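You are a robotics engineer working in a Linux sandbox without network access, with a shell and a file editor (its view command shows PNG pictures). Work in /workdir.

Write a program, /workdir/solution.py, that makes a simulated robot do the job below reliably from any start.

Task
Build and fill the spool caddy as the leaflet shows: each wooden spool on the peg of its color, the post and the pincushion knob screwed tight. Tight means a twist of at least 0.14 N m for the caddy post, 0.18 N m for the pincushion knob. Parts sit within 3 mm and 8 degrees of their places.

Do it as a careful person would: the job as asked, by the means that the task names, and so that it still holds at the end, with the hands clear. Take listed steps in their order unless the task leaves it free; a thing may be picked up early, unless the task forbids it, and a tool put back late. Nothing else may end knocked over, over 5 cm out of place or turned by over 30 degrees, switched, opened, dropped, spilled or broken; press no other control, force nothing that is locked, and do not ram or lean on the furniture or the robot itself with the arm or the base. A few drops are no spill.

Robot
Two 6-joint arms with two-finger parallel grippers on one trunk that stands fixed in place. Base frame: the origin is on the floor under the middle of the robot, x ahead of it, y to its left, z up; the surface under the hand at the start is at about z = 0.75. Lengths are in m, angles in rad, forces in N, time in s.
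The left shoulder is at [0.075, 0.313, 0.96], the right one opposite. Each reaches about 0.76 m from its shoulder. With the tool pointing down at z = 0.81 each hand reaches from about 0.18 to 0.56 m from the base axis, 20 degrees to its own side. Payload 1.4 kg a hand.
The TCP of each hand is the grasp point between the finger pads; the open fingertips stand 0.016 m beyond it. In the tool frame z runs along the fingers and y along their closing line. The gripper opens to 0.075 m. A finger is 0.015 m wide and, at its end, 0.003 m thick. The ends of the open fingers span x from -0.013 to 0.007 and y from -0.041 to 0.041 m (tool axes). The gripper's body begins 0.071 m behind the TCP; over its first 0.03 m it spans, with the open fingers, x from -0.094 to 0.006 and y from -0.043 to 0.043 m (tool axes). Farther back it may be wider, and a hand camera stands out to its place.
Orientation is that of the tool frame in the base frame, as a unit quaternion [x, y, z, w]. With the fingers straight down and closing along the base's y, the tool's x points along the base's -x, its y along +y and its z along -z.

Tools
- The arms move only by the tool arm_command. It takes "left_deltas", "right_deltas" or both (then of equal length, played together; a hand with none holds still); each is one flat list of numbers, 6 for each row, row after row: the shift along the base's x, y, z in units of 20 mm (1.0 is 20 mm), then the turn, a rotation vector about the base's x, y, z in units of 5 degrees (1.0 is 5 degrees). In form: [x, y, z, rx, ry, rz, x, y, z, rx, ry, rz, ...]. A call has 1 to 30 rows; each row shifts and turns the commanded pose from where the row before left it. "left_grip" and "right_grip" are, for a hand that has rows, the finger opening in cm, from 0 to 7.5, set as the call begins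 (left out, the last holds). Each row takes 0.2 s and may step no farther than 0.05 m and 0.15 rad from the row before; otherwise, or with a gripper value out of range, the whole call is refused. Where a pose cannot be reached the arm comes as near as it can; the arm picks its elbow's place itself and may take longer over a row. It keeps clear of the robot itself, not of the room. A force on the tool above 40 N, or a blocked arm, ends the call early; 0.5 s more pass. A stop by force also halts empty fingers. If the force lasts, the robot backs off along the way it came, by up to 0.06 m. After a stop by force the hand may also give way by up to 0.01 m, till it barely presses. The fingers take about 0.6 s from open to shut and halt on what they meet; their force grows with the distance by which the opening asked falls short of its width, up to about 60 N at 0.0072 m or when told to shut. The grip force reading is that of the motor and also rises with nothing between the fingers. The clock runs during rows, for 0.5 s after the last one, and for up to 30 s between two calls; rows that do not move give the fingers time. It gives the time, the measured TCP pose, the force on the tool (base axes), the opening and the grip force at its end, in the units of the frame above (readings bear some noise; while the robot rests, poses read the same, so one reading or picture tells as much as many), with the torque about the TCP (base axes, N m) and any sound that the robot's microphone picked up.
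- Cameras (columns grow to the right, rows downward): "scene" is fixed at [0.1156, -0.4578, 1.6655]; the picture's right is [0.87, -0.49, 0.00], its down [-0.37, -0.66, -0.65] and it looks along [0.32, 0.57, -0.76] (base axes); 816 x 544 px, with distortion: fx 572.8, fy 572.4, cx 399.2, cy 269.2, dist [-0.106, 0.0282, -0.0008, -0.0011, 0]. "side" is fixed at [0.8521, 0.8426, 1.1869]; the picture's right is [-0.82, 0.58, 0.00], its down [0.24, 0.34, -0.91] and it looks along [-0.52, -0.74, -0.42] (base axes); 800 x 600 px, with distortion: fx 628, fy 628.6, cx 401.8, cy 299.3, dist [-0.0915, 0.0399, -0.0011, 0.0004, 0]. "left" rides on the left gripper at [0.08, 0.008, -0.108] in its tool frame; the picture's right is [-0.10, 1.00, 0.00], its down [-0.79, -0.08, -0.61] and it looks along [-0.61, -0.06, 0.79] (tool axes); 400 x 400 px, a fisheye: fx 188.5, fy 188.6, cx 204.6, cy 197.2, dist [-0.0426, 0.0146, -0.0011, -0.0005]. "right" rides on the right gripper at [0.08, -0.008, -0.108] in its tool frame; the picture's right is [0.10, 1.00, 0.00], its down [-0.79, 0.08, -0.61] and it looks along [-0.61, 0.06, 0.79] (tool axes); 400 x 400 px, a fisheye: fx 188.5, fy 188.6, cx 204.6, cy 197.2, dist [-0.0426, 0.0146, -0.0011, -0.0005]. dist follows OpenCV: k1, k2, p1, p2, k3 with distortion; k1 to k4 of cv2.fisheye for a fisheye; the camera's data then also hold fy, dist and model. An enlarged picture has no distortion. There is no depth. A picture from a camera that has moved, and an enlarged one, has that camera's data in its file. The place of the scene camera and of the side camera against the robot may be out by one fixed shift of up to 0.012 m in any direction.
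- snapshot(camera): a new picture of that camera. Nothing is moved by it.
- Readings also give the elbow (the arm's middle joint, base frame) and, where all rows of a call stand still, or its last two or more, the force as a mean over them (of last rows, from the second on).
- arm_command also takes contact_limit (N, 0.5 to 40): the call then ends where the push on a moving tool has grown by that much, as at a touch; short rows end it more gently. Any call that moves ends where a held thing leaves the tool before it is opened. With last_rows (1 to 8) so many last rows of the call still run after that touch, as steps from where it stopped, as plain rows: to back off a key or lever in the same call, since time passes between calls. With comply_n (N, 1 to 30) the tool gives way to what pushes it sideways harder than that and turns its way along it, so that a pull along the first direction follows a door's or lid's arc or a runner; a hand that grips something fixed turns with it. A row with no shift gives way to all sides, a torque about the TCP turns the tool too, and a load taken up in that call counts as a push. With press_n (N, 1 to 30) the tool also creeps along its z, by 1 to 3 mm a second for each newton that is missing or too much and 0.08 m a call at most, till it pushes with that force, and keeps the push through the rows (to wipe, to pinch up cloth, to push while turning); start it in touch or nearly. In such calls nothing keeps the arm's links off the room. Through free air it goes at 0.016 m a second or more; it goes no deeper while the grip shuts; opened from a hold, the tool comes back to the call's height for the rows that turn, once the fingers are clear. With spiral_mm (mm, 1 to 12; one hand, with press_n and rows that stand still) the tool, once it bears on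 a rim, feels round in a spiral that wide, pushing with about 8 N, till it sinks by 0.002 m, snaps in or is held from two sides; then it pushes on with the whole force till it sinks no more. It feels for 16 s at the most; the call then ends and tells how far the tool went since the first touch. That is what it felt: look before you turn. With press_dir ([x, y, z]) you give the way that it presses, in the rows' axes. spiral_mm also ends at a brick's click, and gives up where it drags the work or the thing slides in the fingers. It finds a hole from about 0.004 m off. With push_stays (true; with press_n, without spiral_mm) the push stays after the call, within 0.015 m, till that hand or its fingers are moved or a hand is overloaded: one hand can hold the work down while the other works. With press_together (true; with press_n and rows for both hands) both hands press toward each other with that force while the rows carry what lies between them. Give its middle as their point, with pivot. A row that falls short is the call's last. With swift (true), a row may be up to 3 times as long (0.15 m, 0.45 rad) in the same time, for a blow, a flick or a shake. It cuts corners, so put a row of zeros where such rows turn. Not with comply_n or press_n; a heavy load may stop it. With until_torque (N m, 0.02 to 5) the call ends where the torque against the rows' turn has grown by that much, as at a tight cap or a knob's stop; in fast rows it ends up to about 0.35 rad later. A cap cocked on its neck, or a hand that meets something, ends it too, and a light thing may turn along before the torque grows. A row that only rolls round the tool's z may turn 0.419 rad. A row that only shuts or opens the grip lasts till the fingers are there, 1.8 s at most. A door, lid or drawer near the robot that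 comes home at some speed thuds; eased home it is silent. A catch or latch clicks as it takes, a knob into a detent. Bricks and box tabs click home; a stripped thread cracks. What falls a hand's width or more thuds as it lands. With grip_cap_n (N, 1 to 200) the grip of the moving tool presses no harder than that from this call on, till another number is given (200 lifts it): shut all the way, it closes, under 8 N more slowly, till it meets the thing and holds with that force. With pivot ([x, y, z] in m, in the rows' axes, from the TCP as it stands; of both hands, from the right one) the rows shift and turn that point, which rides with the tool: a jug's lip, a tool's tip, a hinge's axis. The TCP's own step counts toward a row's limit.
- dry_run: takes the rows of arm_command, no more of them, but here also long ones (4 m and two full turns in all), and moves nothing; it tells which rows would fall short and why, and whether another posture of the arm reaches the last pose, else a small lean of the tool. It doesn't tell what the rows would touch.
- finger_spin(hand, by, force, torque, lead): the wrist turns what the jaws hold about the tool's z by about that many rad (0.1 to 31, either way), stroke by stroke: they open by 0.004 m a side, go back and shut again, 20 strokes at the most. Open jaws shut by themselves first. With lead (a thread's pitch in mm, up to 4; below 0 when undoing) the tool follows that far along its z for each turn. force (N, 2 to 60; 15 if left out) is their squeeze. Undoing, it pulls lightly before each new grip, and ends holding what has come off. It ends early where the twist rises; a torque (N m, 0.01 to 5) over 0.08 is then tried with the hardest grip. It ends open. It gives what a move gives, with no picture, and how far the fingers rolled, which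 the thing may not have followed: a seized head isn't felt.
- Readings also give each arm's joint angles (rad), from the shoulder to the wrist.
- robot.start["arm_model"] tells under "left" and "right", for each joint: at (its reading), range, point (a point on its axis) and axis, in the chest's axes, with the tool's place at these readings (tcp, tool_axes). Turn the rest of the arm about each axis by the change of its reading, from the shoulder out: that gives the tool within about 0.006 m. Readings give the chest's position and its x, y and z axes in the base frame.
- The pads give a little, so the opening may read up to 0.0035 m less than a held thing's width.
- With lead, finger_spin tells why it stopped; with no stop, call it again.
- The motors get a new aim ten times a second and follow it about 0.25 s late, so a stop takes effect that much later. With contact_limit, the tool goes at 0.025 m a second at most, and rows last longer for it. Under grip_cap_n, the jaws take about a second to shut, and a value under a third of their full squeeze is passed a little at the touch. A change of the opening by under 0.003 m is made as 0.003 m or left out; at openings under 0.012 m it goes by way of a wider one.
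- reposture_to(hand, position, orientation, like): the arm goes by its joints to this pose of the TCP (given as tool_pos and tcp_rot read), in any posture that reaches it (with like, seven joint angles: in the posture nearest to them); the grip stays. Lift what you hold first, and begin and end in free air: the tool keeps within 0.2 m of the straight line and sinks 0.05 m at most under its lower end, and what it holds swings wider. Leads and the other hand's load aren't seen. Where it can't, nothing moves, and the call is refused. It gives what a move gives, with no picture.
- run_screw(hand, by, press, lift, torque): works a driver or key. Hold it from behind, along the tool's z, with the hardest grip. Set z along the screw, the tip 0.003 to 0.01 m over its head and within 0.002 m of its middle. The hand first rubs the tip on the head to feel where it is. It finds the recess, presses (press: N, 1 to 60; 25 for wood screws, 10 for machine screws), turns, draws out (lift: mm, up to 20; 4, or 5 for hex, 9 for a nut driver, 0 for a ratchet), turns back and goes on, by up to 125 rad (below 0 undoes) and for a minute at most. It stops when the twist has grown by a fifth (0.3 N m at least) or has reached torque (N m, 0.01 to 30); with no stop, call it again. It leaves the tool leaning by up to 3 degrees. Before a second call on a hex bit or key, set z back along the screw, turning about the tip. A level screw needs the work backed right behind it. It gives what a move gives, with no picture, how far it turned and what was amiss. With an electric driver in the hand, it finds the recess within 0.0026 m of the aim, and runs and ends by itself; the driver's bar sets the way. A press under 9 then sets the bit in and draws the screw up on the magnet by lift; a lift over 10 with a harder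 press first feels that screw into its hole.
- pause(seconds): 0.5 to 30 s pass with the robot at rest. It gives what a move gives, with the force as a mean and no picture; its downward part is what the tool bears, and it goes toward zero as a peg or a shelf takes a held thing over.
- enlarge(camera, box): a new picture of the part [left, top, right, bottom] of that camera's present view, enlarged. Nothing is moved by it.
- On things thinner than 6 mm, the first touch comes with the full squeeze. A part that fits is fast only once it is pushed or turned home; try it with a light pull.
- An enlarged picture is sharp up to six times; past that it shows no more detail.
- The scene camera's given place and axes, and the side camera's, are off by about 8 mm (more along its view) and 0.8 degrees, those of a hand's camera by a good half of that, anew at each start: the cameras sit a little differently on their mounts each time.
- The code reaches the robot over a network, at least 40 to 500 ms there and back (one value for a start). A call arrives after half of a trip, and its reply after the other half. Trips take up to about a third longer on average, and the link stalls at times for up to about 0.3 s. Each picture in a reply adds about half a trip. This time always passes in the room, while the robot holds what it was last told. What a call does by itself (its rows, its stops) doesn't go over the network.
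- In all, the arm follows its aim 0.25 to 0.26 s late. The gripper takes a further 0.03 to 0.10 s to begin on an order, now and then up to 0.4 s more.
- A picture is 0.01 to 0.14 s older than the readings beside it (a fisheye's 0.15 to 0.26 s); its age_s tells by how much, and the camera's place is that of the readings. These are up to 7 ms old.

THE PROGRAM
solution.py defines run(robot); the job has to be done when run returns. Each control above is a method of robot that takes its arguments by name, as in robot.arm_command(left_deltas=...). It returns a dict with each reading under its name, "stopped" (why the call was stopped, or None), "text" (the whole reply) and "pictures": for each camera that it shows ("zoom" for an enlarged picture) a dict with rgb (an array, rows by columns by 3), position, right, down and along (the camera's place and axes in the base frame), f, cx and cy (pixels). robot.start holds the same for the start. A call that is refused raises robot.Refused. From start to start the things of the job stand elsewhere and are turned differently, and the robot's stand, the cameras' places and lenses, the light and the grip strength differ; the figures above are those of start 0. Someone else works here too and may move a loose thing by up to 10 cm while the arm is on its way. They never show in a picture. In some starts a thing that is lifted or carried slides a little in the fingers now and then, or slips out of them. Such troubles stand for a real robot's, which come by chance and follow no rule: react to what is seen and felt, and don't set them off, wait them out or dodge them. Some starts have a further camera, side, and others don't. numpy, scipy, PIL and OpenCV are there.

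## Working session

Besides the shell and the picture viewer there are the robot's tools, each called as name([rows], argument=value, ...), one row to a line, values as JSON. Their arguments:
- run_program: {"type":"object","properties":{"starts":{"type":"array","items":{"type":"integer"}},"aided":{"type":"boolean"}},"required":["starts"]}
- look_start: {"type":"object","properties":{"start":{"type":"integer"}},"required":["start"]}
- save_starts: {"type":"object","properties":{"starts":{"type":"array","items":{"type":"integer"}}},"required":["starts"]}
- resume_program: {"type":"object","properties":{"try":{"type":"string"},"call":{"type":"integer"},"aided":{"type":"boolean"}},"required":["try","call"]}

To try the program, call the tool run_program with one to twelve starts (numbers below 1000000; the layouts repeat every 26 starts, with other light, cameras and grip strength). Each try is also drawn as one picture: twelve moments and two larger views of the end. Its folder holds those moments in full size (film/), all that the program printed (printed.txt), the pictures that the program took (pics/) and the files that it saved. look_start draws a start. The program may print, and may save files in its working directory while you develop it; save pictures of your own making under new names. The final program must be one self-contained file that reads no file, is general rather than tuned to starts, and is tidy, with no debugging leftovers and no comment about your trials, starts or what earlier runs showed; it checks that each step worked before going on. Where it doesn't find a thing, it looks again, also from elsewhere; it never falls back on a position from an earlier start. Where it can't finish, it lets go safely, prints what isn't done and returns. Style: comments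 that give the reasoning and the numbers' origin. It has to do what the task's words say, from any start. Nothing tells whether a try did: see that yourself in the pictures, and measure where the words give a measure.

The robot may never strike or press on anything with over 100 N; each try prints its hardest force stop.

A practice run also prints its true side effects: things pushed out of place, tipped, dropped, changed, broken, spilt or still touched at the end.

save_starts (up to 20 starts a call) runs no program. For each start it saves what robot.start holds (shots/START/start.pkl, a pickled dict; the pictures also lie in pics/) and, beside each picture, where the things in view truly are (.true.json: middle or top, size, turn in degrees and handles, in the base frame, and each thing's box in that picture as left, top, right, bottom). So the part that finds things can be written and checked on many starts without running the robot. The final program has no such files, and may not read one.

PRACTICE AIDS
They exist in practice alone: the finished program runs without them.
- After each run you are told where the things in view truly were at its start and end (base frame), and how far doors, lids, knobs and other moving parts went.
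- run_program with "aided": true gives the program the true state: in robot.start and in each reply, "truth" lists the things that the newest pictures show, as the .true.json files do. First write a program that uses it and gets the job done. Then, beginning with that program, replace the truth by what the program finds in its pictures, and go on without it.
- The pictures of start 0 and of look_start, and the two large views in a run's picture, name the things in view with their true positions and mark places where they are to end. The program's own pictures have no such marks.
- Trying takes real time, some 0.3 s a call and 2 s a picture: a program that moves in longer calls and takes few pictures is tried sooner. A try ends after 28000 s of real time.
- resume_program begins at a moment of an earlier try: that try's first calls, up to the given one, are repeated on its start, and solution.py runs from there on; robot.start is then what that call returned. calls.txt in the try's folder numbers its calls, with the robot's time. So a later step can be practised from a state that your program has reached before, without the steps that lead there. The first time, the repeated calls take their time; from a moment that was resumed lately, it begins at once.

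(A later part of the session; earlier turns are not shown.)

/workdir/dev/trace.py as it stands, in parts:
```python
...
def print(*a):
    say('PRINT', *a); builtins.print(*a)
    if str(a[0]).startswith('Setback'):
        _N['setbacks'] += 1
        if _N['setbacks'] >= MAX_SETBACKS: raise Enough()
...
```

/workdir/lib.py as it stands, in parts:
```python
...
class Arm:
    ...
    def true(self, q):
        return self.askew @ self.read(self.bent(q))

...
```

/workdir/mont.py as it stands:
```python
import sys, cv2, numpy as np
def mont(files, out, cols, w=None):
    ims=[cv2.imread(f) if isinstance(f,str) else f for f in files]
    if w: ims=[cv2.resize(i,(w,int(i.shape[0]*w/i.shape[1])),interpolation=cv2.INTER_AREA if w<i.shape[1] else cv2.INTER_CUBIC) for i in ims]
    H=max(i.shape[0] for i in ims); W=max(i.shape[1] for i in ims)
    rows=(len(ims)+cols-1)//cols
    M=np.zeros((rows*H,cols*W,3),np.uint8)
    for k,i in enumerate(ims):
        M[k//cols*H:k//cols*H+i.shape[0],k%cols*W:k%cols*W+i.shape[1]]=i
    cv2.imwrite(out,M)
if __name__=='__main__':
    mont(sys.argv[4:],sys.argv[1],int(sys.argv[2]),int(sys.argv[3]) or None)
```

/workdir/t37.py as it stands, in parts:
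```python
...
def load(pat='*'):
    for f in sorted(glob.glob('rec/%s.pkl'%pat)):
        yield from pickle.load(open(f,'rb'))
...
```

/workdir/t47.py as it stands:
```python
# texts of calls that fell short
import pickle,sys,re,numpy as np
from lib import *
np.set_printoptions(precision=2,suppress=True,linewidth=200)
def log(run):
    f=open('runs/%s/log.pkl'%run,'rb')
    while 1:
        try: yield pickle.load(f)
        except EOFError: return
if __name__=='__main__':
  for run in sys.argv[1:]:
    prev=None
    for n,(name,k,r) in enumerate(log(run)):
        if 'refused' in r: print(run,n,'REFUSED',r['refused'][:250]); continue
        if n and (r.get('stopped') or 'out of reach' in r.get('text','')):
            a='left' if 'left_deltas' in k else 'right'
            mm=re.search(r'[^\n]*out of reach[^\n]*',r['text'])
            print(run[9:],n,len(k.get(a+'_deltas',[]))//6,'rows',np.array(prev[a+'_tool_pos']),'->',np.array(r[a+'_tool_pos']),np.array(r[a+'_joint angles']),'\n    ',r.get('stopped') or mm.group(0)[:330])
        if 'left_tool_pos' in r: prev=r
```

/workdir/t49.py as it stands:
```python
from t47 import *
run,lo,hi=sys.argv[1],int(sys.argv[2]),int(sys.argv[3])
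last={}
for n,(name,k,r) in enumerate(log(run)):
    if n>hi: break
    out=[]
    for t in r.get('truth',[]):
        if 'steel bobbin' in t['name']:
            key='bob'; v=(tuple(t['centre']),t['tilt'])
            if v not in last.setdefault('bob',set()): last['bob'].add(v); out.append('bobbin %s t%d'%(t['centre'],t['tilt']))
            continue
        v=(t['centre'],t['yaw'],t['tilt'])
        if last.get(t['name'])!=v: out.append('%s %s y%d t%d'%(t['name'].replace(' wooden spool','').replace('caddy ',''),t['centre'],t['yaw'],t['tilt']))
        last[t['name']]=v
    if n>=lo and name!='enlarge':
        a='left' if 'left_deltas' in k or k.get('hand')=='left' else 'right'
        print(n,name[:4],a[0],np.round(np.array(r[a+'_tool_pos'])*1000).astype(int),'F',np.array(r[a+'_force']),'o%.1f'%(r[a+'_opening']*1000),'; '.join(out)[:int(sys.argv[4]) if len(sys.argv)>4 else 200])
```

```bash
cd /workdir; cat src/55_world.py src/50_rig.py src/45_calibration.py
```

```text
# ---------------------------------------------------------------------------------------------
# What is known about the table and the things on it.
# ---------------------------------------------------------------------------------------------

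@dataclass(eq=False)
class Seat:
    """Where a part belongs on its host: the pose there, and how far up the peg reaches from that."""
    host: 'Thing'
    T: np.ndarray
    peg: float
    leeway: float = 0.0     # how far outward of it whole moves aim, so as not to brush what stands inward

    @property
    def pose(self):
        return self.host.T @ self.T

    @property
    def aside(self):
        return self.leeway * unit((self.pose - self.host.T)[:3, 3] * [1, 1, 0])


@dataclass(eq=False)
class Thing:
    kind: Kind
    seats: list = ()            # the seats that it may take
    T: np.ndarray = None        # None while it is not known where it is
    seat: Seat = None           # the seat that it has taken
    thread: float = 0.0         # how high a threaded part rests until it is screwed down
    press: float = 0.0          # the push (N) under which it is tightened
    tight: bool = False

    @property
    def middle(self):
        return self.kind.shape.middle(self.T)

    @property
    def done(self):
        return self.seat is not None and (self.tight or not self.thread)


def distances(points, solid):
    """Signed distances to a cylinder (pose, (radius, half height)) or a box (pose, three half sides)."""
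    T, half = solid
    local = np.abs((points - T[:3, 3]) @ T[:3, :3])
    if len(half) == 2:
        local = np.stack([np.hypot(local[..., 0], local[..., 1]), local[..., 2]], -1)
    return length(np.maximum(local - half, 0)) + np.minimum((local - half).max(-1), 0)


def gaps(poses, balls, solids, within):
    """For each pose of a body made of balls, its gap to each solid; within for those that are farther."""
    clusters = balls.reshape(-1, 8, 4)
    middles = clusters[..., :3].mean(1)
    reach = (length(clusters[..., :3] - middles[:, None]) + clusters[..., 3]).max(1)
    middles = carry(poses, middles)
    found = np.full((len(poses), len(solids)), within)
    for k, solid in enumerate(solids):
        i, j = np.nonzero(distances(middles, solid) - reach < within)
        if len(i):
            np.minimum.at(found[:, k], i, (distances(carry(poses[i], clusters[j, :, :3]), solid) - clusters[j, :, 3]).min(1))
    return found


def clearances(arm, tools, balls, solids, within):
    """The same for an arm at these tool poses: its forearm, its wrist, and the balls that ride with the tool."""
    frames = links(joints_for(tools, arm.mount), arm.mount)
    return np.min([gaps(*body, solids, within) for body in ((frames[2], FOREARM_BALLS), (frames[3], WRIST_BALLS), (tools, balls))], 0)


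def solids_of(kind, T):
    return [(T @ shift(x, y, (low + high) / 2), (r, (high - low) / 2)) for x, y, r, low, high in np.array(kind.bulk) * MM]


def balls_of(kind, T):
    """A part as rings of balls, in the frame that T is given in."""
    bulk = np.array(kind.bulk) * MM
    piece, level, around = grid(np.arange(len(bulk)), [0, 0.5, 1], np.arange(8) * np.pi / 4)
    x, y, r, low, high = bulk[piece].T
    return np.c_[carry(T, np.c_[x + 0.9 * r * np.cos(around), y + 0.9 * r * np.sin(around), low + level * (high - low)]), 0.1 * r]


class World:
    def __init__(self):
        self.base = base = Thing(BASE_KIND)
        # The base slips on the table at about 0.2 N m, and 0.055 N m later for each newton on it. Turned
        # until it slips under these pushes, either thread gets about 0.35 N m, twice what is asked.
        self.post = Thing(POST_KIND, [Seat(base, shift(z=0.02), 0.0138)], thread=0.003, press=3.0)
        self.tier = tier = Thing(TIER_KIND, [Seat(base, shift(z=0.0997), 0.0299)])
        self.knob = Thing(KNOB_KIND, [Seat(tier, shift(z=0.0177), 0.0122)], thread=0.006, press=2.0)
        spools = [Thing(SPOOL_KINDS[colour], [Seat(base, shift(*PEGS[colour] * MM, 0.0201), 0.0293)])
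                  for colour in ('green', 'yellow', 'orange', 'red', 'white', 'purple', 'blue')]
        # A bobbin on its pin is 6 mm from the knob, and a whole move may stray by as much.
        pins = [Seat(tier, shift(*pin * MM, 0.0068), 0.014, leeway=0.005) for pin in PINS]
        # In the order of the leaflet's steps.
        self.parts = [self.post, *spools, tier, self.knob, *[Thing(BOBBIN_KIND, pins[:3]) for _ in range(3)], Thing(THIMBLE_KIND, pins[3:])]
        self.boards, self.leaflet = [], None

    def things(self, *without):
        return [thing for thing in (self.base, *self.parts) if thing.T is not None and thing not in without]

    def shapes(self, *without):
        return [(thing.kind.shape, thing.T) for thing in self.things(*without)]

    def missing(self, kind):
        """A part of this kind whose place is not known, or None."""
        return next((part for part in self.parts if part.kind is kind and part.T is None), None)

    def loose(self, near, radius):
        """The parts not yet seated that are within radius of near, nearest first."""
        parts = sorted((part for part in self.parts if part.T is not None and not part.seat), key=lambda part: length(part.middle - near))
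        return [part for part in parts if length(part.middle - near) < radius]

    def in_line(self, kind, point, eye):
        """Whether a known part of this kind lies on the line of sight to point, and so is what shows there."""
        return any(length(np.cross(thing.middle - eye, unit(point - eye))) < 1.5 * kind.shape.radius
                   for thing in self.things() if thing.kind is kind)

    def built(self, host):
        """The shape of the base or the tier with all that is seated on it."""
        return Shape(*[body for part in self.riding(host) for body in part.kind.shape.moved(*(inverse(host.T) @ part.T)[:3, 3] / MM)])

    def free_seats(self, part):
        return [seat for seat in part.seats if not any(other.seat is seat for other in self.parts)]

    def ready_for(self, part):
        """Whether what the part rests on is in place."""
        below = self.post if part is self.tier else part.seats[0].host
        return below is self.base or below.done

    def riding(self, host):
        """The host and all that is seated on it."""
        return [host] + [rider for part in self.parts if part.seat and part.seat.host is host for rider in self.riding(part)]

    def follow(self, host, T):
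        """Takes in that the base or the tier is now at T; the tier turns on its own, but shifts with the base."""
        move, spin = pose(position=(T - host.T)[:3, 3] * [1, 1, 0]), about(host.T[:3, 3], turn(2, yaw_of(T) - yaw_of(host.T)))
        for thing in self.riding(self.base):
            thing.T = move @ (spin if thing in self.riding(host) else np.eye(4)) @ thing.T

    def ground(self, points):
        """Height of the table, board or base under these points."""
        heights = np.full(points.shape[:-1], TABLE)
        for board, half in self.boards:
            heights[np.abs((points - board[:3, 3]) @ board[:3, :2]).max(-1) < half] = TABLE + BOARD_HEIGHT
        heights[length((points - self.base.T[:3, 3])[..., :2]) < 0.084] = TABLE + 0.02
        return heights

    def solids(self, *without):
        """All that a hand has to miss. Tops count 1 mm low, since a fingertip may graze them."""
        solids = [(shift(z=TABLE - 0.501), (2.0, 2.0, 0.5)),
                  (shift(z=TABLE), (0.15, 0.5, 0.24)),      # the beam that the arms stand on
                  (shift(y=1.2), (2.0, 0.5, 2.0)), (shift(y=-1.2), (2.0, 0.5, 2.0))]        # furniture beside the table
        solids += [(shift(0.06, y, TABLE), (0.15, 0.105)) for y in (-0.3, 0.3)]        # the robot keeps its hands this far from its shoulders
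        for board, half in self.boards:
            solids.append((board, (half, half, BOARD_HEIGHT - MM)))
            # The pins are too small to be told from afar, so all four sides are taken to have them.
            solids += [(board @ turn(2, side * np.pi / 2) @ pin, (0.003, 0.006)) for side in range(4) for pin in BOARD_PINS if half > 0.1]
        if self.leaflet is not None:
            solids.append((self.leaflet @ SHEET @ shift(z=-0.01), SHEET_HALF + [0.002, 0.002, 0.011]))
            solids.append((self.leaflet @ SHEET @ shift(z=-0.1), (0.15, 0.16, 0.1)))        # its props
        return solids + [solid for thing in self.things(*without) for solid in solids_of(thing.kind, thing.T)]

    def settled(self, kind, T, eye):
        """A part's measured pose, put right by what is known: it stands straight and on the ground."""
        shape, axis = kind.shape, T[:3, 2] * (-1 if kind.either_end and T[2, 2] < 0 else 1)
        tilt, middle = np.arccos(np.clip(axis[2], -1, 1)), shape.middle(T)
        T = shape.placed(middle, yaw_of(T)) if tilt < 7 * DEG else shape.placed(middle, heading_of(axis), tilt)
        rims, (distance, height) = carry(T, shape.rims), (length(eye - middle), (eye - middle)[2])
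        # One picture tells the distance to about 1 % from close by and 4 % from a metre off, and a camera's
        # height is known to 1.5 mm. Each gives way in its measure.
        unsure = (0.006 + 0.03 * distance) * height
        share = unsure ** 2 / (unsure ** 2 + (1.5 * MM) ** 2)
        for ground in self.ground(rims), self.ground(middle):
            above = (rims[:, 2] - ground).min()
            if abs(above) < 3 * MM + 0.04 * height:
                along = lowered(pose(position=middle), eye, above)[:3, 3] - middle
                return pose(position=share * along - (1 - share) * above * UP) @ T
        return T


# ---------------------------------------------------------------------------------------------
# The robot as a whole: moving and taking pictures.
# ---------------------------------------------------------------------------------------------

def raw_pixels(lens, slopes):
    """Where rays with these slopes (x/z, y/z) fall in a camera's own, distorted picture."""
    r = np.maximum(length(slopes), 1e-9)[:, None]
    k = lens.get('dist', np.zeros(2))
    angle = np.arctan(r) if lens.get('model') == 'fisheye' else np.minimum(r, 1.2)
    return slopes / r * angle * (1 + k[0] * angle ** 2 + k[1] * angle ** 4) * lens['f'] + [lens['cx'], lens['cy']]


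class Rig:
    def __init__(self, robot):
        self.robot = robot
        self.arms = [Arm(name, robot.start) for name in ('left', 'right')]
        self.lenses = robot.start['pictures']
        self.fixed = {name: camera_pose(lens) for name, lens in self.lenses.items() if name in ('scene', 'side')}
        self.cameras = [name for name in ('scene', 'left', 'right', 'side') if name in self.lenses]

    def call(self, tool, **arguments):
        try:
            reply = getattr(self.robot, tool)(**arguments)
        except self.robot.Refused as refusal:
            raise Trouble(f'{tool} was refused: {refusal}') from refusal
        for arm in self.arms:
            arm.note(reply)
        return reply

    def send(self, arm, commands, grip=None):
        rows = arm.rows(commands)
        if grip is not None:
            arm.grip = float(np.clip(grip, 0, WIDEST))
        for part in np.array_split(rows, (len(rows) + 29) // 30):
            order = {arm.name + '_deltas': part.ravel().tolist()}
            if grip is not None:
                order[arm.name + '_grip'], grip = 100 * arm.grip, None
            reply = self.call('arm_command', **order)
            if reply['stopped'] or 'out of reach' in reply['text']:
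                self.regain(arm)
                if reply['stopped'] or np.abs(rows).max() > 0.05:       # an arm that was only to stay put is still in its place
                    raise Trouble(f"the {arm.name} arm was stopped: {reply['stopped'] or 'it cannot go on that way'}")

    def move(self, arm, goals=None, grip=None, settle=2):
        """Runs the arm through these goals and rests for settle rows; grip is the opening (m) from the start on."""
        commands = arm.led(np.array([arm.goal] if goals is None else goals))
        self.send(arm, commands + commands[-1:] * settle, grip)

    def jog(self, arm, change, rows=1):
        """Moves only the joints that are to change. All are left at ease, so that friction holds them."""
        way = np.sign(change)
        goal = arm.q + change + (way - arm.way) * np.abs(way) * PLAY
        pushes = np.linspace(goal - change, goal, rows + 1)[1:] + lead(goal, way)
        self.fumble(arm, [*pushes, pushes[-1], pushes[-1], goal + lead(goal, 0)])

    def wiggle(self, arm, point, force):
        """Presses straight down at a riding point, while a side push of a third of that goes once round.

        A bore that friction holds on its peg's chamfer, or jams lower down, slides home under this.
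        """
        around = heading_of(arm.mount - point) + np.arange(8) // 2 * np.pi / 2
        pushes = force * np.r_[[-UP], 0.37 * np.c_[np.cos(around), np.sin(around), 0 * around] - UP, [-UP, -UP]]
        sinking = lead(arm.q, np.array([0, 1, 1, 0.5, 0, 0]))
        self.fumble(arm, [arm.pushing(arm.q, point, push) + sinking for push in pushes])
        self.jog(arm, np.zeros(6))

    def fumble(self, arm, commands):
        """Sends commands that move the joints so little that only the readings tell how the gears then bear."""
        before = arm.q
        self.send(arm, commands)
        arm.way = np.clip(arm.way + (arm.q - before) / PLAY, -1, 1)
        arm.goal = arm.now

    def regain(self, arm):
        """Rows count from the last command, which is in doubt after a stop; so give a known one, within the joints' ranges."""
        arm.goal, arm.told = arm.now, arm.read(arm.q)
        for lift in 0.005, 0.03:
            with suppress(Trouble):
                T = shift(z=lift) @ arm.read(arm.within(arm.q))
                self.call('reposture_to', hand=arm.name, position=T[:3, 3].tolist(), orientation=Rotation.from_matrix(T[:3, :3]).as_quat().tolist())
                arm.goal, arm.told = arm.now, T
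                return

    def arrive(self, arm, q, before=(), grip=None):
        """Goes through the goals in before and comes to rest at q, by the lead-in."""
        via = q + LEAD_IN
        self.move(arm, [*before, *arm.sweep(via, before[-1] if len(before) else None), via, *np.linspace(via, q, 4)[1:]], grip)

    def cameras_from(self, arm):
        """All cameras, this arm's first."""
        return sorted(self.cameras, key=lambda name: name != arm.name)

    def camera(self, name):
        return self.fixed[name] if name in self.fixed else next(arm.tool @ arm.camera for arm in self.arms if arm.name == name)

    def enlarge(self, name, T, points):
        """An enlarged picture that holds these points, from the camera now at T."""
        local = carry(inverse(T), points)
        slopes = np.clip(local[:, :2] / np.maximum(local[:, 2:], 0.02), -1.3, 1.3)
        (x0, y0), (x1, y1) = slopes.min(0), slopes.max(0)
        corners = raw_pixels(self.lenses[name], np.array([(x0, y0), (x0, y1), (x1, y0), (x1, y1)]))
        size = np.array(self.lenses[name]['rgb'].shape[1::-1])
        low = np.clip([corners[:2, 0].max(), corners[::2, 1].max()], 0, size)
        high = np.clip([corners[2:, 0].min(), corners[1::2, 1].min()], 0, size)
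        half = np.maximum(high - low, size / 5.5) / 2       # past six times a picture only gets blurred
        middle = np.clip((low + high) / 2, half, size - half)
        box = [int(round(edge)) for edge in np.r_[middle - half, middle + half]]
        return self.robot.enlarge(camera=name, box=box)['pictures']['zoom']

    def look(self, name, points):
        """An enlarged view of these points."""
        picture = self.enlarge(name, self.camera(name), points)
        for arm in self.arms:
            if arm.name == name:
                # The picture's pose is a finer and later reading of the joints than the last reply.
                arm.q = joints_for(camera_pose(picture) @ inverse(arm.camera_read), arm.mount)
        return self.masked(name, picture, points.mean(0))

    def masked(self, name, picture, point):
        """A view from the camera as it now stands, with the arms masked where they are in front of point."""
        view = View(picture, self.camera(name))
        for arm in self.arms:
            for piece in arm.hulls()[:2] if arm.name == name else arm.hulls():
                depths = (piece - view.eye) @ view.T[:3, 2]
                if arm.name == name:
                    view.cover(piece, 3)
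                elif depths.min() > 0.02 and length(piece - view.eye).min() < length(point - view.eye):
                    view.cover(piece, int(2 * MM * view.scale(point)) + 1)
        return view


def place_camera(arm, views):
    """Finds the camera's true place on the hand from (view, outline) of the fingers at several openings."""
    guess, _ = slide(*views[-1], np.eye(4), 0.014)
    fit = Fit(views, guess, doubt(0.005, 0.007), reaches=(14, 10, 8, 6, 4, 3, 2, 2))
    if fit.support < 0.4:
        raise Trouble(f'the {arm.name} fingers are not to be made out')
    arm.camera = inverse(fit.T) @ arm.camera_read


def calibrate(arms, sightings, base):
    """Sets the arms' errors such that all sightings of the base agree, and gives its pose.

    For each arm, a sighting holds its joints, the base's pose from the camera, and a weight.
    """
    sightings = [[np.array(column) for column in zip(*own)] for own in sightings]
    cameras = [arm.camera for arm in arms]
    # Likely sizes of the unknowns, in mm and mrad.
    size = 1e-3 * np.r_[25, 25, 2, 20, np.tile(np.r_[     # the base: x, y, z, yaw; then for each arm:
        12, 15, 12, 50, 40, 60,             # offsets
        0, 0.4, 0.7, 1.5, 4, 1,             # sag, for each N m
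        0.3, 0.3, 0.3, 5, 5, 5,             # the camera's place, beyond what the fingers showed
        8, 4, 4, 5, 8, 0], 2)]              # the arm's stand, which leans back by about 20 mrad

    def adopt(x):
        x = x * size
        for arm, own, camera in zip(arms, x[4:].reshape(2, 4, 6), cameras):
            arm.offset, arm.sag = own[0], USUAL_SAG + own[1]
            arm.camera = inverse(nudged(np.eye(4), own[2])) @ camera
            arm.askew = nudged(pose(position=arm.mount) @ turn(1, -0.02), own[3]) @ pose(position=-arm.mount)
        return shift(*(base[:3, 3] + x[:3])) @ turn(2, yaw_of(base) + x[3])

    def misfit(x):
        T = adopt(x)
        errors = [(weight @ between(arm.true(q) @ arm.camera @ seen, T)[..., None]).ravel()
                  for arm, (q, seen, weight) in zip(arms, sightings)]
        return np.concatenate(errors + [x])

    rough = least_squares(misfit, np.zeros(len(size))).x
    return adopt(least_squares(misfit, rough, loss='soft_l1', f_scale=2.0).x)
```

```bash
cd /workdir; ./sy 030 10 0 104 400 | head -50;  ./sy 030 10 560 999 200 | tail -60; cat rp.py; cat dev/trace.py | head -150
```

```text
[104 102] search None False post err [0 -2 0] t91; green err [-2 0 0] t0; yellow err [-1 1 0] t0; orange err [-2 -2 0] t0; red err [1 -2 0] t0; white err [-1 0 0] t0; purple err [-2 -1 0] t0; blue err [-2 1 0] t0; tier err [2 0 0] t0; knob err [3 2 0] t0; bobbin err [2 -1 0] t0; bobbin err [2 1 0] t0; bobbin err [1 0 0] t0; thimble err [4 0 -1] t0
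[104 102] plan post [312 222 764] t91 left cost 1.26 seat pitch -35 open 44 q [0.03 0.8 0.33 0.92 -0.42 -0.7]
[561 876] search None True knob err [2 2 0] t0; bobbin err [1 -3 0] t0; bobbin err [2 -1 0] t0; bobbin err [2 -1 0] t0; thimble err [3 0 -1] t0
[561 876] plan knob [757 -162 772] t0 right cost 8.34 stage [0.44 -0.] t0 pitch 60 open 60 q [0.2 1.45 -0.99 0.15 -0.05 -0.05]
[564 912] hover [6.99 0.72 -8.39] [764 -162 764] t0 REPLAN
[564 912] plan knob [764 -162 764] t0 NONE
[564 912] plan knob [764 -162 764] t0 NONE
[564 912] PRINT Setback: no hand can get at the pincushion knob.
[568 920] tier yaw rel -0.2 [134.0, -46.0] abs 134.8
[587 920] search None True knob err [2 2 0] t0; bobbin err [1 -3 0] t0; bobbin err [2 0 0] t0; bobbin err [2 -1 0] t0; thimble err [3 0 -1] t0
[587 920] plan knob [757 -162 772] t0 right cost 7.82 stage [0.4 0.04] t0 pitch 60 open 60 q [0.2 1.45 -0.99 0.15 -0.05 -0.05]
[590 955] hover [8.65 1.11 -5.69] [766 -161 766] t0 REPLAN
[590 955] plan knob [766 -161 766] t0 NONE
[590 955] plan knob [766 -161 766] t0 NONE
[590 955] PRINT Setback: no hand can get at the pincushion knob.
[594 964] tier yaw rel -0.2 [134.0, -46.0] abs 134.8
[598 964] plan bobbin [335 20 756] t0 left cost 1.53 seat pitch 40 open 35 q [-0.81 0.44 0.83 -0.4 -0.06 0.02]
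[600 980] hover [-0.18 1.61 0.] [334 21 756] t0 ok
[601 983] down err [1.54 -1.05 1.74] F [2.6 0.6 3.5]
[604 986] held [-0.78 -0.02 -0.56] swing 0.4 open 19.1/11.6 sup 0.72
[606 990] held [0.12 0.06 -0.28] swing 0.0 open 19.1/11.6 sup 0.68
[608 990] gauge [-3.4 -1.92 28.01] lean [0.21 -0.53 0.] ++ sup 0.73
[614 1001] aim 235:2.7@2 36:0.6@6 26:0.8@7 36:0.6@6 2:0.4@6 2:0.4@6
[616 1001] gauge [1.06 -0.31 19.02] lean [0.95 0.33 0.] ++ sup 0.76
[618 1005] aim 6:0.6@5 6:0.6@5
[621 1011] enter OK 2:0.3@-4 W:2.9@-13
[628 1016] inspect [0.43 -0.07 -0.08] lean [0.01 -0.24 0.] ++++ sup
[628 1016] plan bobbin [527 -198 765] t0 right cost 1.67 seat pitch 45 open 35 q [0.22 0.64 0.46 -0.23 -0.06 -0.02]
[633 1029] hover [1.19 0.12 0.] [528 -197 765] t0 ok
[634 1036] down err [0.96 0.49 1.65] F [0. 1.4 4.]
[637 1039] held [1.07 0.18 2.85] swing 0.4 open 19.1/11.6 sup 0.66
[639 1044] held [-0.01 0.02 -0.] swing 0.1 open 19.1/11.6 sup 0.76
[641 1044] gauge [-4. -3.96 26.86] lean [-0.23 0.3 0.] ++ sup 0.76
[644 1050] aim 235:1.5@5 36:1.2@5 3:0.6@4
[645 1050] gauge [1.21 0.14 19.63] lean [1.3 0.61 0.] + sup 0.79
[645 1050] aim 
[646 1052] enter OK 2:0.1@-6
[653 1057] inspect [0.23 -0.31 0.12] lean [-0.21 2.16 0.] ++++ sup
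[653 1057] plan bobbin [479 -198 765] t0 left cost 1.65 seat pitch 45 open 35 q [-0.89 1.18 -0.62 0.21 -0.01 -0.05]
[658 1076] hover [-2.34 0.87 0.] [476 -197 765] t0 ok
[659 1079] down err [1.21 0.95 0.57] F [0.8 -0.3 2.2]
[662 1083] held [-0.86 -0.07 -0.22] swing 0.4 open 19.4/11.6 sup 0.76
[664 1088] held [0. 0.05 -0.03] swing 0.0 open 19.4/11.6 sup 0.69
[666 1088] gauge [2.45 1.51 28.37] lean [2.63 5.87 0.] ++ sup 0.55
[669 1092] gauge [4.47 3.56 23.85] lean [-1.48 2.49 0.] ++ sup 0.55
[672 1095] gauge [2.93 0.01 23.11] lean [-0.78 1.03 0.] ++ sup 0.57
[677 1103] aim 236:1.0@5 23:1.0@5 23:0.8@5 23:0.8@5 23:0.8@5
[682 1114] enter BLOCKED 2:0.3@1 W:0.6@-0 W:0.5@-1
[685 1116] gauge [6.04 1.39 21.44] lean [1.38 2.41 0.] ++ sup 0.56
[689 1119] gauge [1.17 2.75 24.54] lean [0.92 -5.49 0.] +++ sup 0.53
[692 1123] gauge [9.13 1.45 22.75] lean [0.01 -2.42 0.] ++ sup 0.55
[695 1126] gauge [8.77 1.43 22.56] lean [0.12 0.78 0.] ++ sup 0.47
[697 1130] aim 123:3.5@6 235:0.6@3
[699 1130] gauge [-0.18 -0.53 16.79] lean [2.09 3.31 0.] ++ sup 0.59
[702 1133] gauge [9.24 1.54 20.93] lean [-0.57 1.86 0.] ++ sup 0.52
[705 1139] aim 123:3.1@3 235:1.3@5 6:0.7@5
[707 1139] gauge [-0.28 -1.49 18.13] lean [-3.19 2.84 0.] ++ sup 0.54
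[708 1142] PRINT Setback: the bobbin cannot be lined up with its peg.
[708 1142] ENOUGH
[708 1142] real time 2455.48
# offline replay of a run with its own solution.py (or the present one): from rp import *; S,R=start('018_start4')
import sys,glob,types,builtins,numpy as np,cv2
from replay import *
from mont import mont
def start(run,own=True,until=None):
    path='runs/'+run
    S=types.ModuleType('S'); sys.modules['S']=S
    exec(compile(open(path+'/solution.py' if own else 'solution.py').read(),'solution.py','exec'),S.__dict__)
    return S,Replay(path,until)
def go(S,R,quiet=True):
    if quiet: S.say=lambda *a:None
    try: S.run(R)
    except Ended as e: print(e)
    return S._N.get('job')
def resume(run,state,own=True,until=None):
    """S, R, job at a saved state"""
    import re
    S,R=start(run,own,until)
    R.n=1+int(re.search(r'STATE %s after call (\d+)'%state,open('runs/%s/say.txt'%run).read()).group(1))
    for name,k,r in R.log[:R.n]:
        for t in r.get('truth',[]): R.truth[t['name'] + (str(t['centre']) if 'bobbin' in t['name'] else '')]=t
    S._REPLAY[:]=[R]
    return S,R,S.load_state(R,'runs/%s/state_%s.pkl'%(run,state))
MAX_SETBACKS, RESUME, ONLY_SURVEY, MAX_CLOCK = 12, None, False, 3000
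_U6 = np.repeat([1000, 1 / DEG], 3)
_N = {'setbacks': 0}
class Enough(BaseException): pass
def print(*a):
    say('PRINT', *a); builtins.print(*a)
    if str(a[0]).startswith('Setback'):
        _N['setbacks'] += 1
        if _N['setbacks'] >= MAX_SETBACKS: raise Enough()
def check_clock():
    if _OUT and _OUT[1].clock > MAX_CLOCK: raise Enough()
def after(cls, name):
    def deco(f):
        old = getattr(cls, name) if cls else globals()[name]
        def new(*a, **k):
            t = time.process_time(); r = old(*a, **k); _N['cpu'] = time.process_time() - t; f(r, *a, **k); check_clock(); return r
        setattr(cls, name, new) if cls else globals().__setitem__(name, new)
    return deco
def short(part): return part.kind.name.replace(' spool', '').split()[-1]
def where(part): return 'none' if part.T is None else '%s t%.0f' % ((part.middle * 1000).round().astype(int), tilt_of(part.T) / DEG)
def vs_truth(look, part):
    truth = look.rig.robot.truth
    if 'caddy base' not in truth or part.T is None: return ''
    word = {'upper tier': 'tier', 'caddy post': 'post'}.get(part.kind.name, part.kind.name.split()[0])
    cands = [t for t in truth.values() if word in t['name'].split()]
    if not cands: return '?'
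    b = truth['caddy base']; B = shift(*b['centre'][:2], TABLE) @ turn(2, b['yaw'] * DEG)
    p = carry(shift(*(B - look.world.base.T)[:3, 3]), part.middle[None])[0]
    t = min(cands, key=lambda t: length(p - t['centre']))
    return 'err %s t%d' % (((p - t['centre']) * 1000).round().astype(int), t['tilt'])
@after(Lookout, 'overview')
def _(r, s):
    w = s.world; rel = inverse(w.base.T) @ w.leaflet
    say('overview base', w.base.T[:2, 3] * 1000, yaw_of(w.base.T) / DEG, 'true', [s.rig.robot.truth.get('caddy base', {}).get(k) for k in ('centre', 'yaw')], 'leaflet', w.leaflet[:2, 3] * 1000, yaw_of(w.leaflet) / DEG,
        'boards', [(b[:2, 3] * 1000).round().tolist() + [round(yaw_of(b) / DEG), h] for b, h in w.boards], 'true', [(t['centre'][:2], t['yaw']) for t in s.rig.robot.truth.values() if 'board' in t['name']])
@after(None, 'calibrate')
def _(r, arms, sightings, base):
    for arm, own in zip(arms, sightings):
        e = np.array([between(arm.true(q) @ arm.camera @ seen, r) * _U6 for q, seen, w in own])
        say('calib', arm.name, len(own), 'rms', np.sqrt((e ** 2).mean(0)), 'offset', arm.offset * 1000)
@after(Lookout, 'search')
def _(r, s, names=None, thorough=False):
    say('search', names, thorough, 'cpu', _N['cpu'], '; '.join('%s %s' % (short(p), vs_truth(s, p) or where(p)) for p in s.world.parts if not p.seat))
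@after(Lookout, 'confirm')
def _(r, s, part, names):
    if not r: say('  GONE', short(part), where(part))
@after(Planner, 'next_step')
def _(r, s, part, limit):
    if not r: return say('plan', short(part), where(part), 'NONE')
    t = r.grasp.tool
    say('plan', short(part), where(part), r.grasp.arm.name, 'cost', float(r.cost), 'spin %.0f' % (r.spin / DEG) if r.spin else 'seat' if r.seat else 'stage %s t%.0f' % (r.goal[:2, 3], tilt_of(r.goal) / DEG),
        'pitch %.0f open %.0f' % (np.arctan2(-t[2, 0], -t[2, 2]) / DEG, r.grasp.opening * 1000), 'q', r.grasp.arm.solve(t), 'cpu', _N['cpu'])
@after(Planner, 'adjusted')
def _(r, s, part, grasp, before):
    say('  hover', 'gone' if part.T is None else (part.middle - part.kind.shape.middle(before)) * 1000, where(part), 'ok' if r else 'REPLAN')
@after(Job, 'descend')
def _(r, s, arm, tool): say('  down err', between(tool, arm.tool)[:3] * 1000, 'F', arm.force)
@after(Lookout, 'in_hand')
def _(r, s, arm, part, held): say('  held', (r - held)[:3, 3] * 1000, 'swing %.1f' % (length((r - held)[:3, 2]) / DEG), 'open %.1f/%.1f' % (arm.opening * 1000, arm.grip * 1000), 'sup', _N.get('sup'))
@after(None, 'refit_held')
def _(r, *a): _N['sup'] = r and float(r.support)
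@after(None, 'register')
def _(r, *a): _N['reg'] = _N.get('reg', '') + ('+' if r is not None else '-')
@after(Lookout, 'gauge')
def _(r, s, arm, part, seat, held=None):
    reg = _N.pop('reg', '')
    if r[0] is None: return say('  gauge NONE', reg)
    m = -misplacement(part, r[0], seat.pose) * _U6; R = turn(2, -heading_of(-arm.tool[:3, 0] + arm.tool[:3, 2]))[:3, :3]
    say('  gauge' if held is not None else '  inspect', R @ m[:3], 'lean', R @ m[3:], reg, 'sup', _N['sup'] if held is not None else '', 'dheld', (r[1] - held)[:3, 3] * 1000 if held is not None else '')
@after(Rig, 'jog')
def _(r, s, arm, change, rows=1):
    _N.setdefault('jogs', []).append((''.join(str(j + 1) for j in np.nonzero(change)[0]), arm.tool.copy()))
@after(Rig, 'wiggle')
def _(r, s, arm, point, force):
    _N['jogs'][-1] = ('W', arm.tool.copy())
@after(Job, 'let_go')
def _(r, s, grasp):
    if [j for j in _N.pop('jogs', []) if j[0] == 'W']: say('  wiggled down')
@after(Job, 'enter')
def _(r, s, grasp, top): say('  enter', 'OK' if r else 'BLOCKED', _jogs(grasp, top))
def _jogs(grasp, top):
    sl = grasp.arm.slant(grasp.foot); out = []
    for name, tool in _N.pop('jogs', []):
        off = (tool @ grasp.held - top)[:3, 3]; out.append('%s:%.1f@%.0f' % (name, length((off - off[2] * sl)[:2]) * 1000, off[2] * 1000))
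    return ' '.join(out)
@after(Job, 'aim')
def _(r, s, grasp, top, above=0): say('  aim', _jogs(grasp, top))
@after(Job, 'stroke')
def _(r, s, grasp, angle, press=0.0):
    tr = s.rig.robot.truth
    say('  stroke %.0f' % (angle / DEG), press, 'caddy %.1f' % (r / DEG), 'off', (s.world.base.T - grasp.tool @ PAD)[:2, 3] * 1000, 'drift', (s.world.base.T[:2, 3] - s.anchor[:2]) * 1000, [tr[k]['yaw'] for k in ('caddy base', 'caddy post', 'upper caddy tier', 'pincushion knob') if k in tr])
@after(Job, 'persist')
def _(r, s, task, *a, **k):
    if r and a and isinstance(a[0], Thing): save_state(s.rig.robot, str(s.world.parts.index(a[0])), s)
    if r and task.__name__ == 'new' or task.__name__ == 'survey':
        save_state(s.rig.robot, 'survey', s)
        if ONLY_SURVEY: raise Enough()
@logged
def run(robot):
    try:
        if robot.start['clock'] > 1:
            job = load_state(robot, RESUME); Lookout.survey = lambda s: None
        else: job = Job(robot)
        _N['job'] = job
        job.run()
    except Enough: say('ENOUGH')
@after(Lookout, 'locate_tier')
def _(r, s):
    tr = s.rig.robot.truth
    say('  tier yaw rel %.1f' % (wrap(yaw_of(s.world.tier.T) - yaw_of(s.world.base.T), np.pi / 2) / DEG), [tr[k]['yaw'] for k in ('caddy base', 'upper caddy tier') if k in tr], 'abs %.1f' % (yaw_of(s.world.tier.T) / DEG))
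@after(Lookout, 'still_seated')
def _(r, s, part):
    if not r: say('  NOT SEATED', short(part))
```

```bash
cd /workdir; grep -n -i "knob" runs/029_start10/say.txt | cut -c1-220 | head -40; echo; grep -n -i "plan knob" -A6 runs/028_start10/say.txt | cut -c1-220 | head -40; ls runs | grep "start10$"; head -12 runs/030_start10/say.txt | cut -c1-400; ls runs/030_start10
```

```text
5:[122 100] search None False cpu 25.18 post err [ 0 -2  0] t91; green err [-2  0  0] t0; yellow err [-1  1  0] t0; orange err [-2 -2  0] t0; red err [ 0 -1  0] t0; white err [ 0 -1  0] t0; purple err [-2  0  0] t0; blue
132:[522 780] plan knob [ 757 -162  772] t0 NONE
133:[522 780] PRINT Setback: no hand can get at the pincushion knob.
134:[530 788] plan knob [ 757 -162  772] t0 NONE
135:[530 788] plan knob [ 757 -162  772] t0 NONE
136:[530 788] PRINT Setback: no hand can get at the pincushion knob.
137:[536 788] plan knob [ 757 -162  772] t0 NONE
138:[536 788] plan knob [ 757 -162  772] t0 NONE
139:[536 788] PRINT Setback: no hand can get at the pincushion knob.
140:[542 788] plan knob [ 757 -162  772] t0 NONE
141:[542 788] plan knob [ 757 -162  772] t0 NONE
142:[542 788] PRINT Setback: no hand can get at the pincushion knob.
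143:[548 788] plan knob [ 757 -162  772] t0 right cost 8.36 stage [0.4  0.08] t0 pitch 60 open 60 q [ 0.2   1.45 -0.99  0.15 -0.05 -0.05] cpu 12.90
145:[551 837] plan knob [ 767 -161  772] t0 NONE
146:[551 837] plan knob [ 767 -161  772] t0 NONE
147:[551 837] PRINT Setback: no hand can get at the pincushion knob.
149:[561 848] plan knob [ 757 -162  772] t0 right cost 7.27 stage [0.4  0.16] t0 pitch 60 open 60 q [ 0.2   1.44 -0.98  0.16 -0.05 -0.05] cpu 12.29
151:[564 873] plan knob [ 767 -161  772] t0 NONE
152:[564 873] plan knob [ 767 -161  772] t0 NONE
153:[564 873] PRINT Setback: no hand can get at the pincushion knob.
154:[572 881] plan knob [ 757 -162  772] t0 right cost 7.69 stage [0.4  0.12] t0 pitch 60 open 60 q [ 0.2   1.44 -0.98  0.15 -0.05 -0.05] cpu 13.76
156:[575 908] plan knob [ 765 -161  766] t0 NONE
157:[575 908] plan knob [ 765 -161  766] t0 NONE
158:[575 908] PRINT Setback: no hand can get at the pincushion knob.

027_start10
028_start10
029_start10
030_start10
[15 8] overview base [527.59 112.18] -97.43 true [[0.544, 0.101, 0.775], -98.0] leaflet [654.34 113.39] -0.18 boards [[512.0, 326.0, 0, 0.095], [525.0, -134.0, 0, 0.105], [993.0, 593.0, 74, 0.095], [984.0, 329.0, 5, 0.095]] true [([0.53, 0.315], -90.0)]
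[61 102] calib left 9 rms [0.16 0.26 0.15 0.03 0.02 0.02] offset [ 8.41  2.82 -0.98 -2.4   7.46 28.02]
[61 102] calib right 9 rms [0.43 0.43 0.6  0.04 0.06 0.03] offset [  2.83  -4.6  -25.45 -74.63  22.52  55.38]
[69 102] overview base [553.39 108.9 ] -97.29 true [[0.544, 0.101, 0.775], -98.0] leaflet [680.05 110.42] -0.09 boards [[537.0, 323.0, 1, 0.095], [551.0, -137.0, 0, 0.105], [1018.0, 559.0, 88, 0.095]] true [([0.53, 0.315], -90.0), ([0.54, -0.145], -90.0)]
[104 102] search None False cpu 10.13 post err [ 0 -2  0] t91; green err [-2  0  0] t0; yellow err [-1  1  0] t0; orange err [-2 -2  0] t0; red err [ 1 -2  0] t0; white err [-1  0  0] t0; purple err [-2 -1  0] t0; blue err [-2  1  0] t0; tier err [2 0 0] t0; knob err [3 2 0] t0; bobbin err [ 2 -1  0] t0; bobbin err [2 1 0] t0; bobbin err [1 0 0] t0; thimble err [ 4  0 -1] t0
[104 102] STATE survey after call 103
[104 102] plan post [312 222 764] t91 left cost 1.26 seat pitch -35 open 44 q [ 0.03  0.8   0.33  0.92 -0.42 -0.7 ] cpu 2.19
[111 139]   hover [-0.22  0.43  0.13] [312 222 765] t92 ok
[112 145]   down err [1.14 0.02 0.39] F [0.8 0.8 3.1]
[115 148]   held [ 0.9   1.34 -1.57] swing 2.0 open 25.2/15.0 sup 0.75
[118 157]   held [-0.19 -0.18  0.77] swing 2.2 open 25.2/15.0 sup 0.86
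[122 157]   gauge [-0.98 -0.26 24.66] lean [-0.38 -1.69  0.  ] ++++ sup 0.82 dheld [ 0.36  0.06 -0.39]
calls.txt
film
film.png
log.pkl
pics
printed.txt
say.txt
solution.py
state_0.pkl
state_1.pkl
state_10.pkl
state_11.pkl
state_2.pkl
state_3.pkl
state_4.pkl
state_5.pkl
state_6.pkl
state_7.pkl
state_8.pkl
state_survey.pkl
```

```bash
cd /workdir; ls shots | tr '\n' ' '
```

```text
0 1 10 11 12 13 14 15 2 3 4 5 6 7 8 9 
```

```bash
cd /workdir; cat > t64.py <<'E'
import json,glob,numpy as np
for n in range(16):
    seen={}
    for f in glob.glob(f'shots/{n}/**/*.true.json',recursive=True):
        d=json.load(open(f)); d=d if isinstance(d,list) else d.get('things',d)
        for t in d: seen[(t['name'],tuple(t['centre']))]=t
    out=[]
    for (name,c),t in seen.items():
        if any(w in name for w in('spool','bobbin','knob','thimble','post','tier','caddy base')):
            r=min(np.hypot(c[0]-.06,c[1]-s*.3) for s in(1,-1))
            out.append((round(r,3),name,c,t.get('tilt')))
    out.sort(reverse=True); print(n,out[:3])
E
python3 t64.py; python3 t49.py 030_start10 0 110 200 | head -30; grep -n "knob" runs/027_start10/say.txt | cut -c1-200 | head
```

```text
0 [(np.float64(0.64), 'red wooden spool', (0.697, 0.357, 0.77), 0), (np.float64(0.599), 'blue wooden spool', (0.638, 0.457, 0.77), 0), (np.float64(0.566), 'pincushion knob', (0.601, -0.133, 0.781), 0)]
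1 [(np.float64(0.68), 'brass thimble', (0.718, -0.128, 0.761), 0), (np.float64(0.589), 'red wooden spool', (0.648, 0.33, 0.773), 58), (np.float64(0.503), 'purple wooden spool', (0.54, 0.451, 0.779), 0)]
2 [(np.float64(0.661), 'brass thimble', (0.719, -0.254, 0.761), 0), (np.float64(0.601), 'orange wooden spool', (0.654, 0.392, 0.77), 0), (np.float64(0.6), 'pincushion knob', (0.611, -0.062, 0.781), 0)]
3 [(np.float64(0.709), 'orange wooden spool', (0.768, 0.338, 0.77), 0), (np.float64(0.58), 'brass thimble', (0.637, -0.237, 0.77), 0), (np.float64(0.55), 'caddy post', (0.57, 0.507, 0.764), 91)]
4 [(np.float64(0.711), 'pincushion knob', (0.768, -0.232, 0.772), 0), (np.float64(0.621), 'blue wooden spool', (0.681, 0.319, 0.77), 0), (np.float64(0.549), 'red wooden spool', (0.609, 0.278, 0.779), 0)]
5 [(np.float64(0.65), 'brass thimble', (0.697, -0.17, 0.761), 0), (np.float64(0.634), 'caddy post', (0.69, 0.374, 0.764), 91), (np.float64(0.617), 'pink-wound steel bobbin', (0.624, -0.05, 0.765), 0)]
6 [(np.float64(0.706), 'pincushion knob', (0.761, -0.218, 0.772), 0), (np.float64(0.649), 'brass thimble', (0.637, -0.003, 0.761), 0), (np.float64(0.645), 'blue wooden spool', (0.704, 0.341, 0.77), 0)]
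7 [(np.float64(0.652), 'pincushion knob', (0.694, -0.149, 0.772), 0), (np.float64(0.554), 'caddy post', (0.594, 0.449, 0.773), 91), (np.float64(0.528), 'upper caddy tier', (0.498, -0.005, 0.769), 0)]
8 [(np.float64(0.653), 'blue wooden spool', (0.708, 0.378, 0.77), 0), (np.float64(0.628), 'pink-wound steel bobbin', (0.632, -0.041, 0.765), 0), (np.float64(0.595), 'brass thimble', (0.579, 0.009, 0.77), 0)]
9 [(np.float64(0.702), 'blue wooden spool', (0.753, 0.41, 0.77), 0), (np.float64(0.685), 'pincushion knob', (0.729, -0.154, 0.772), 0), (np.float64(0.618), 'red wooden spool', (0.648, 0.49, 0.77), 0)]
10 [(np.float64(0.697), 'pincushion knob', (0.745, -0.172, 0.772), 0), (np.float64(0.571), 'brass thimble', (0.63, -0.332, 0.761), 0), (np.float64(0.534), 'blue wooden spool', (0.572, 0.45, 0.77), 0)]
11 [(np.float64(0.542), 'red wooden spool', (0.593, 0.202, 0.779), 0), (np.float64(0.534), 'pincushion knob', (0.591, -0.359, 0.772), 0), (np.float64(0.534), 'caddy base', (0.527, 0.042, 0.775), 0)]
12 [(np.float64(0.707), 'pink-wound steel bobbin', (0.709, -0.019, 0.76), 90), (np.float64(0.671), 'pink-wound steel bobbin', (0.695, 0.083, 0.765), 0), (np.float64(0.639), 'pink-wound steel bobbin', (0.696, 0.242, 0.765), 0)]
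13 [(np.float64(0.718), 'pincushion knob', (0.752, -0.11, 0.772), 0), (np.float64(0.69), 'orange wooden spool', (0.725, 0.485, 0.77), 0), (np.float64(0.582), 'upper caddy tier', (0.562, -0.005, 0.769), 0)]
14 [(np.float64(0.721), 'pincushion knob', (0.781, -0.304, 0.772), 0), (np.float64(0.556), 'caddy base', (0.546, -0.03, 0.775), 0), (np.float64(0.55), 'brass thimble', (0.609, -0.265, 0.77), 0)]
15 [(np.float64(0.657), 'pincushion knob', (0.706, -0.18, 0.772), 0), (np.float64(0.598), 'orange wooden spool', (0.656, 0.348, 0.764), 90), (np.float64(0.58), 'pink-wound steel bobbin', (0.611, -0.118, 0.765), 0)]
0 star r [ 278 -443  972] F [1.2 0.7 0.3] o75.1 base [0.544, 0.101, 0.775] y-98 t0; green [0.515, 0.408, 0.779] y-172 t0; white [0.47, 0.315, 0.779] y180 t0; red [0.317, 0.155, 0.77] y-33 t0; purple [0.446, 0.373, 0.779] y-63 t0; yellow [0.53, 0.31
1 repo l [297 146 972] F [-5.   1.1 -4.1] o75.1 
2 repo r [ 276 -442  972] F [-3.1  2.  -3.3] o75.1 
3 arm_ l [ 276  407 1040] F [4.1 0.7 3.4] o75.1 
4 arm_ r [ 276 -405 1042] F [ 5.2 -0.9  2.8] o75.1 
15 arm_ l [325 340 943] F [-1.1  1.2  3.5] o75.1 
17 arm_ l [449 381 989] F [-2.3  1.   1.9] o60.0 
20 arm_ l [559 259 942] F [-1.1  0.8  2.8] o75.1 
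22 arm_ l [336 293 973] F [-0.3  2.   2.5] o20.0 
25 arm_ l [465 209 986] F [-0.3  1.   3. ] o74.8 
27 arm_ l [488 146 932] F [-7.4  3.5 -1. ] o39.7 
30 arm_ l [383 -33 997] F [-2.3  6.3 -1.7] o74.8 bobbin board [0.54, -0.145, 0.758] y-90 t0
32 arm_ l [ 288   79 1016] F [ 0.7 -0.1  3.3] o74.8 
34 arm_ l [382 152 921] F [0.6 3.1 4.3] o74.8 
36 arm_ l [ 278  404 1041] F [ 0.3 -2.2 -5.8] o74.8 
37 arm_ r [ 399 -165  947] F [-0.1  1.8  2.5] o75.1 
39 arm_ r [ 500 -171  928] F [0.9 0.7 3.2] o60.0 
42 arm_ r [ 433 -118  909] F [-0.4  1.2  2.5] o75.1 
44 arm_ r [ 338 -154  904] F [-1.2  2.1  3.4] o19.7 
47 arm_ r [358 -44 917] F [-0.8  1.2  3.6] o74.5 
49 arm_ r [380  12 942] F [-0.4  0.6  4.3] o39.4 
52 arm_ r [458  -6 969] F [0.  1.4 2.7] o74.5 
54 arm_ r [355  28 915] F [-1.   1.2  2.8] o74.5 
56 arm_ r [378  60 930] F [-2.  -1.9  1.4] o74.5 
58 arm_ r [ 281 -407 1042] F [ 4.8 -0.7  3.8] o74.5 
104 arm_ l [303 214 817] F [-0.8  1.2  2.6] o43.8 
5:[122 98] search None False cpu 29.08 post err [ 0 -2  0] t91; green err [-2  0  0] t0; yellow err [-1  1  0] t0; orange err [-2 -2  0] t0; red err [ 0 -2  0] t0; white err [-2 -1  0] t0; purple err 
83:[459 643] search None False cpu 22.52 white err [ 206 -400   -4] t0; purple err [ 0 -2  1] t90; blue err [-2  2  0] t0; tier err [2 0 0] t0; knob err [2 2 0] t0; bobbin err [ 2 -3  0] t0; bobbin er
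98:[543 906] search None False cpu 21.03 white err [ 1 -2  0] t0; purple err [ 2 -2  1] t90; blue err [0 1 0] t0; tier err [ 3 -1  0] t0; knob err [4 4 0] t0; bobbin err [ 4 -4  0] t0; bobbin err [2 1
140:[664 1131] plan knob [ 757 -160  772] t0 NONE
141:[664 1131] PRINT Setback: no hand can get at the pincushion knob.
142:[672 1140] plan knob [ 757 -160  772] t0 NONE
143:[672 1140] plan knob [ 757 -160  772] t0 NONE
144:[672 1140] PRINT Setback: no hand can get at the pincushion knob.
145:[678 1140] plan knob [ 757 -160  772] t0 NONE
146:[678 1140] plan knob [ 757 -160  772] t0 NONE
```

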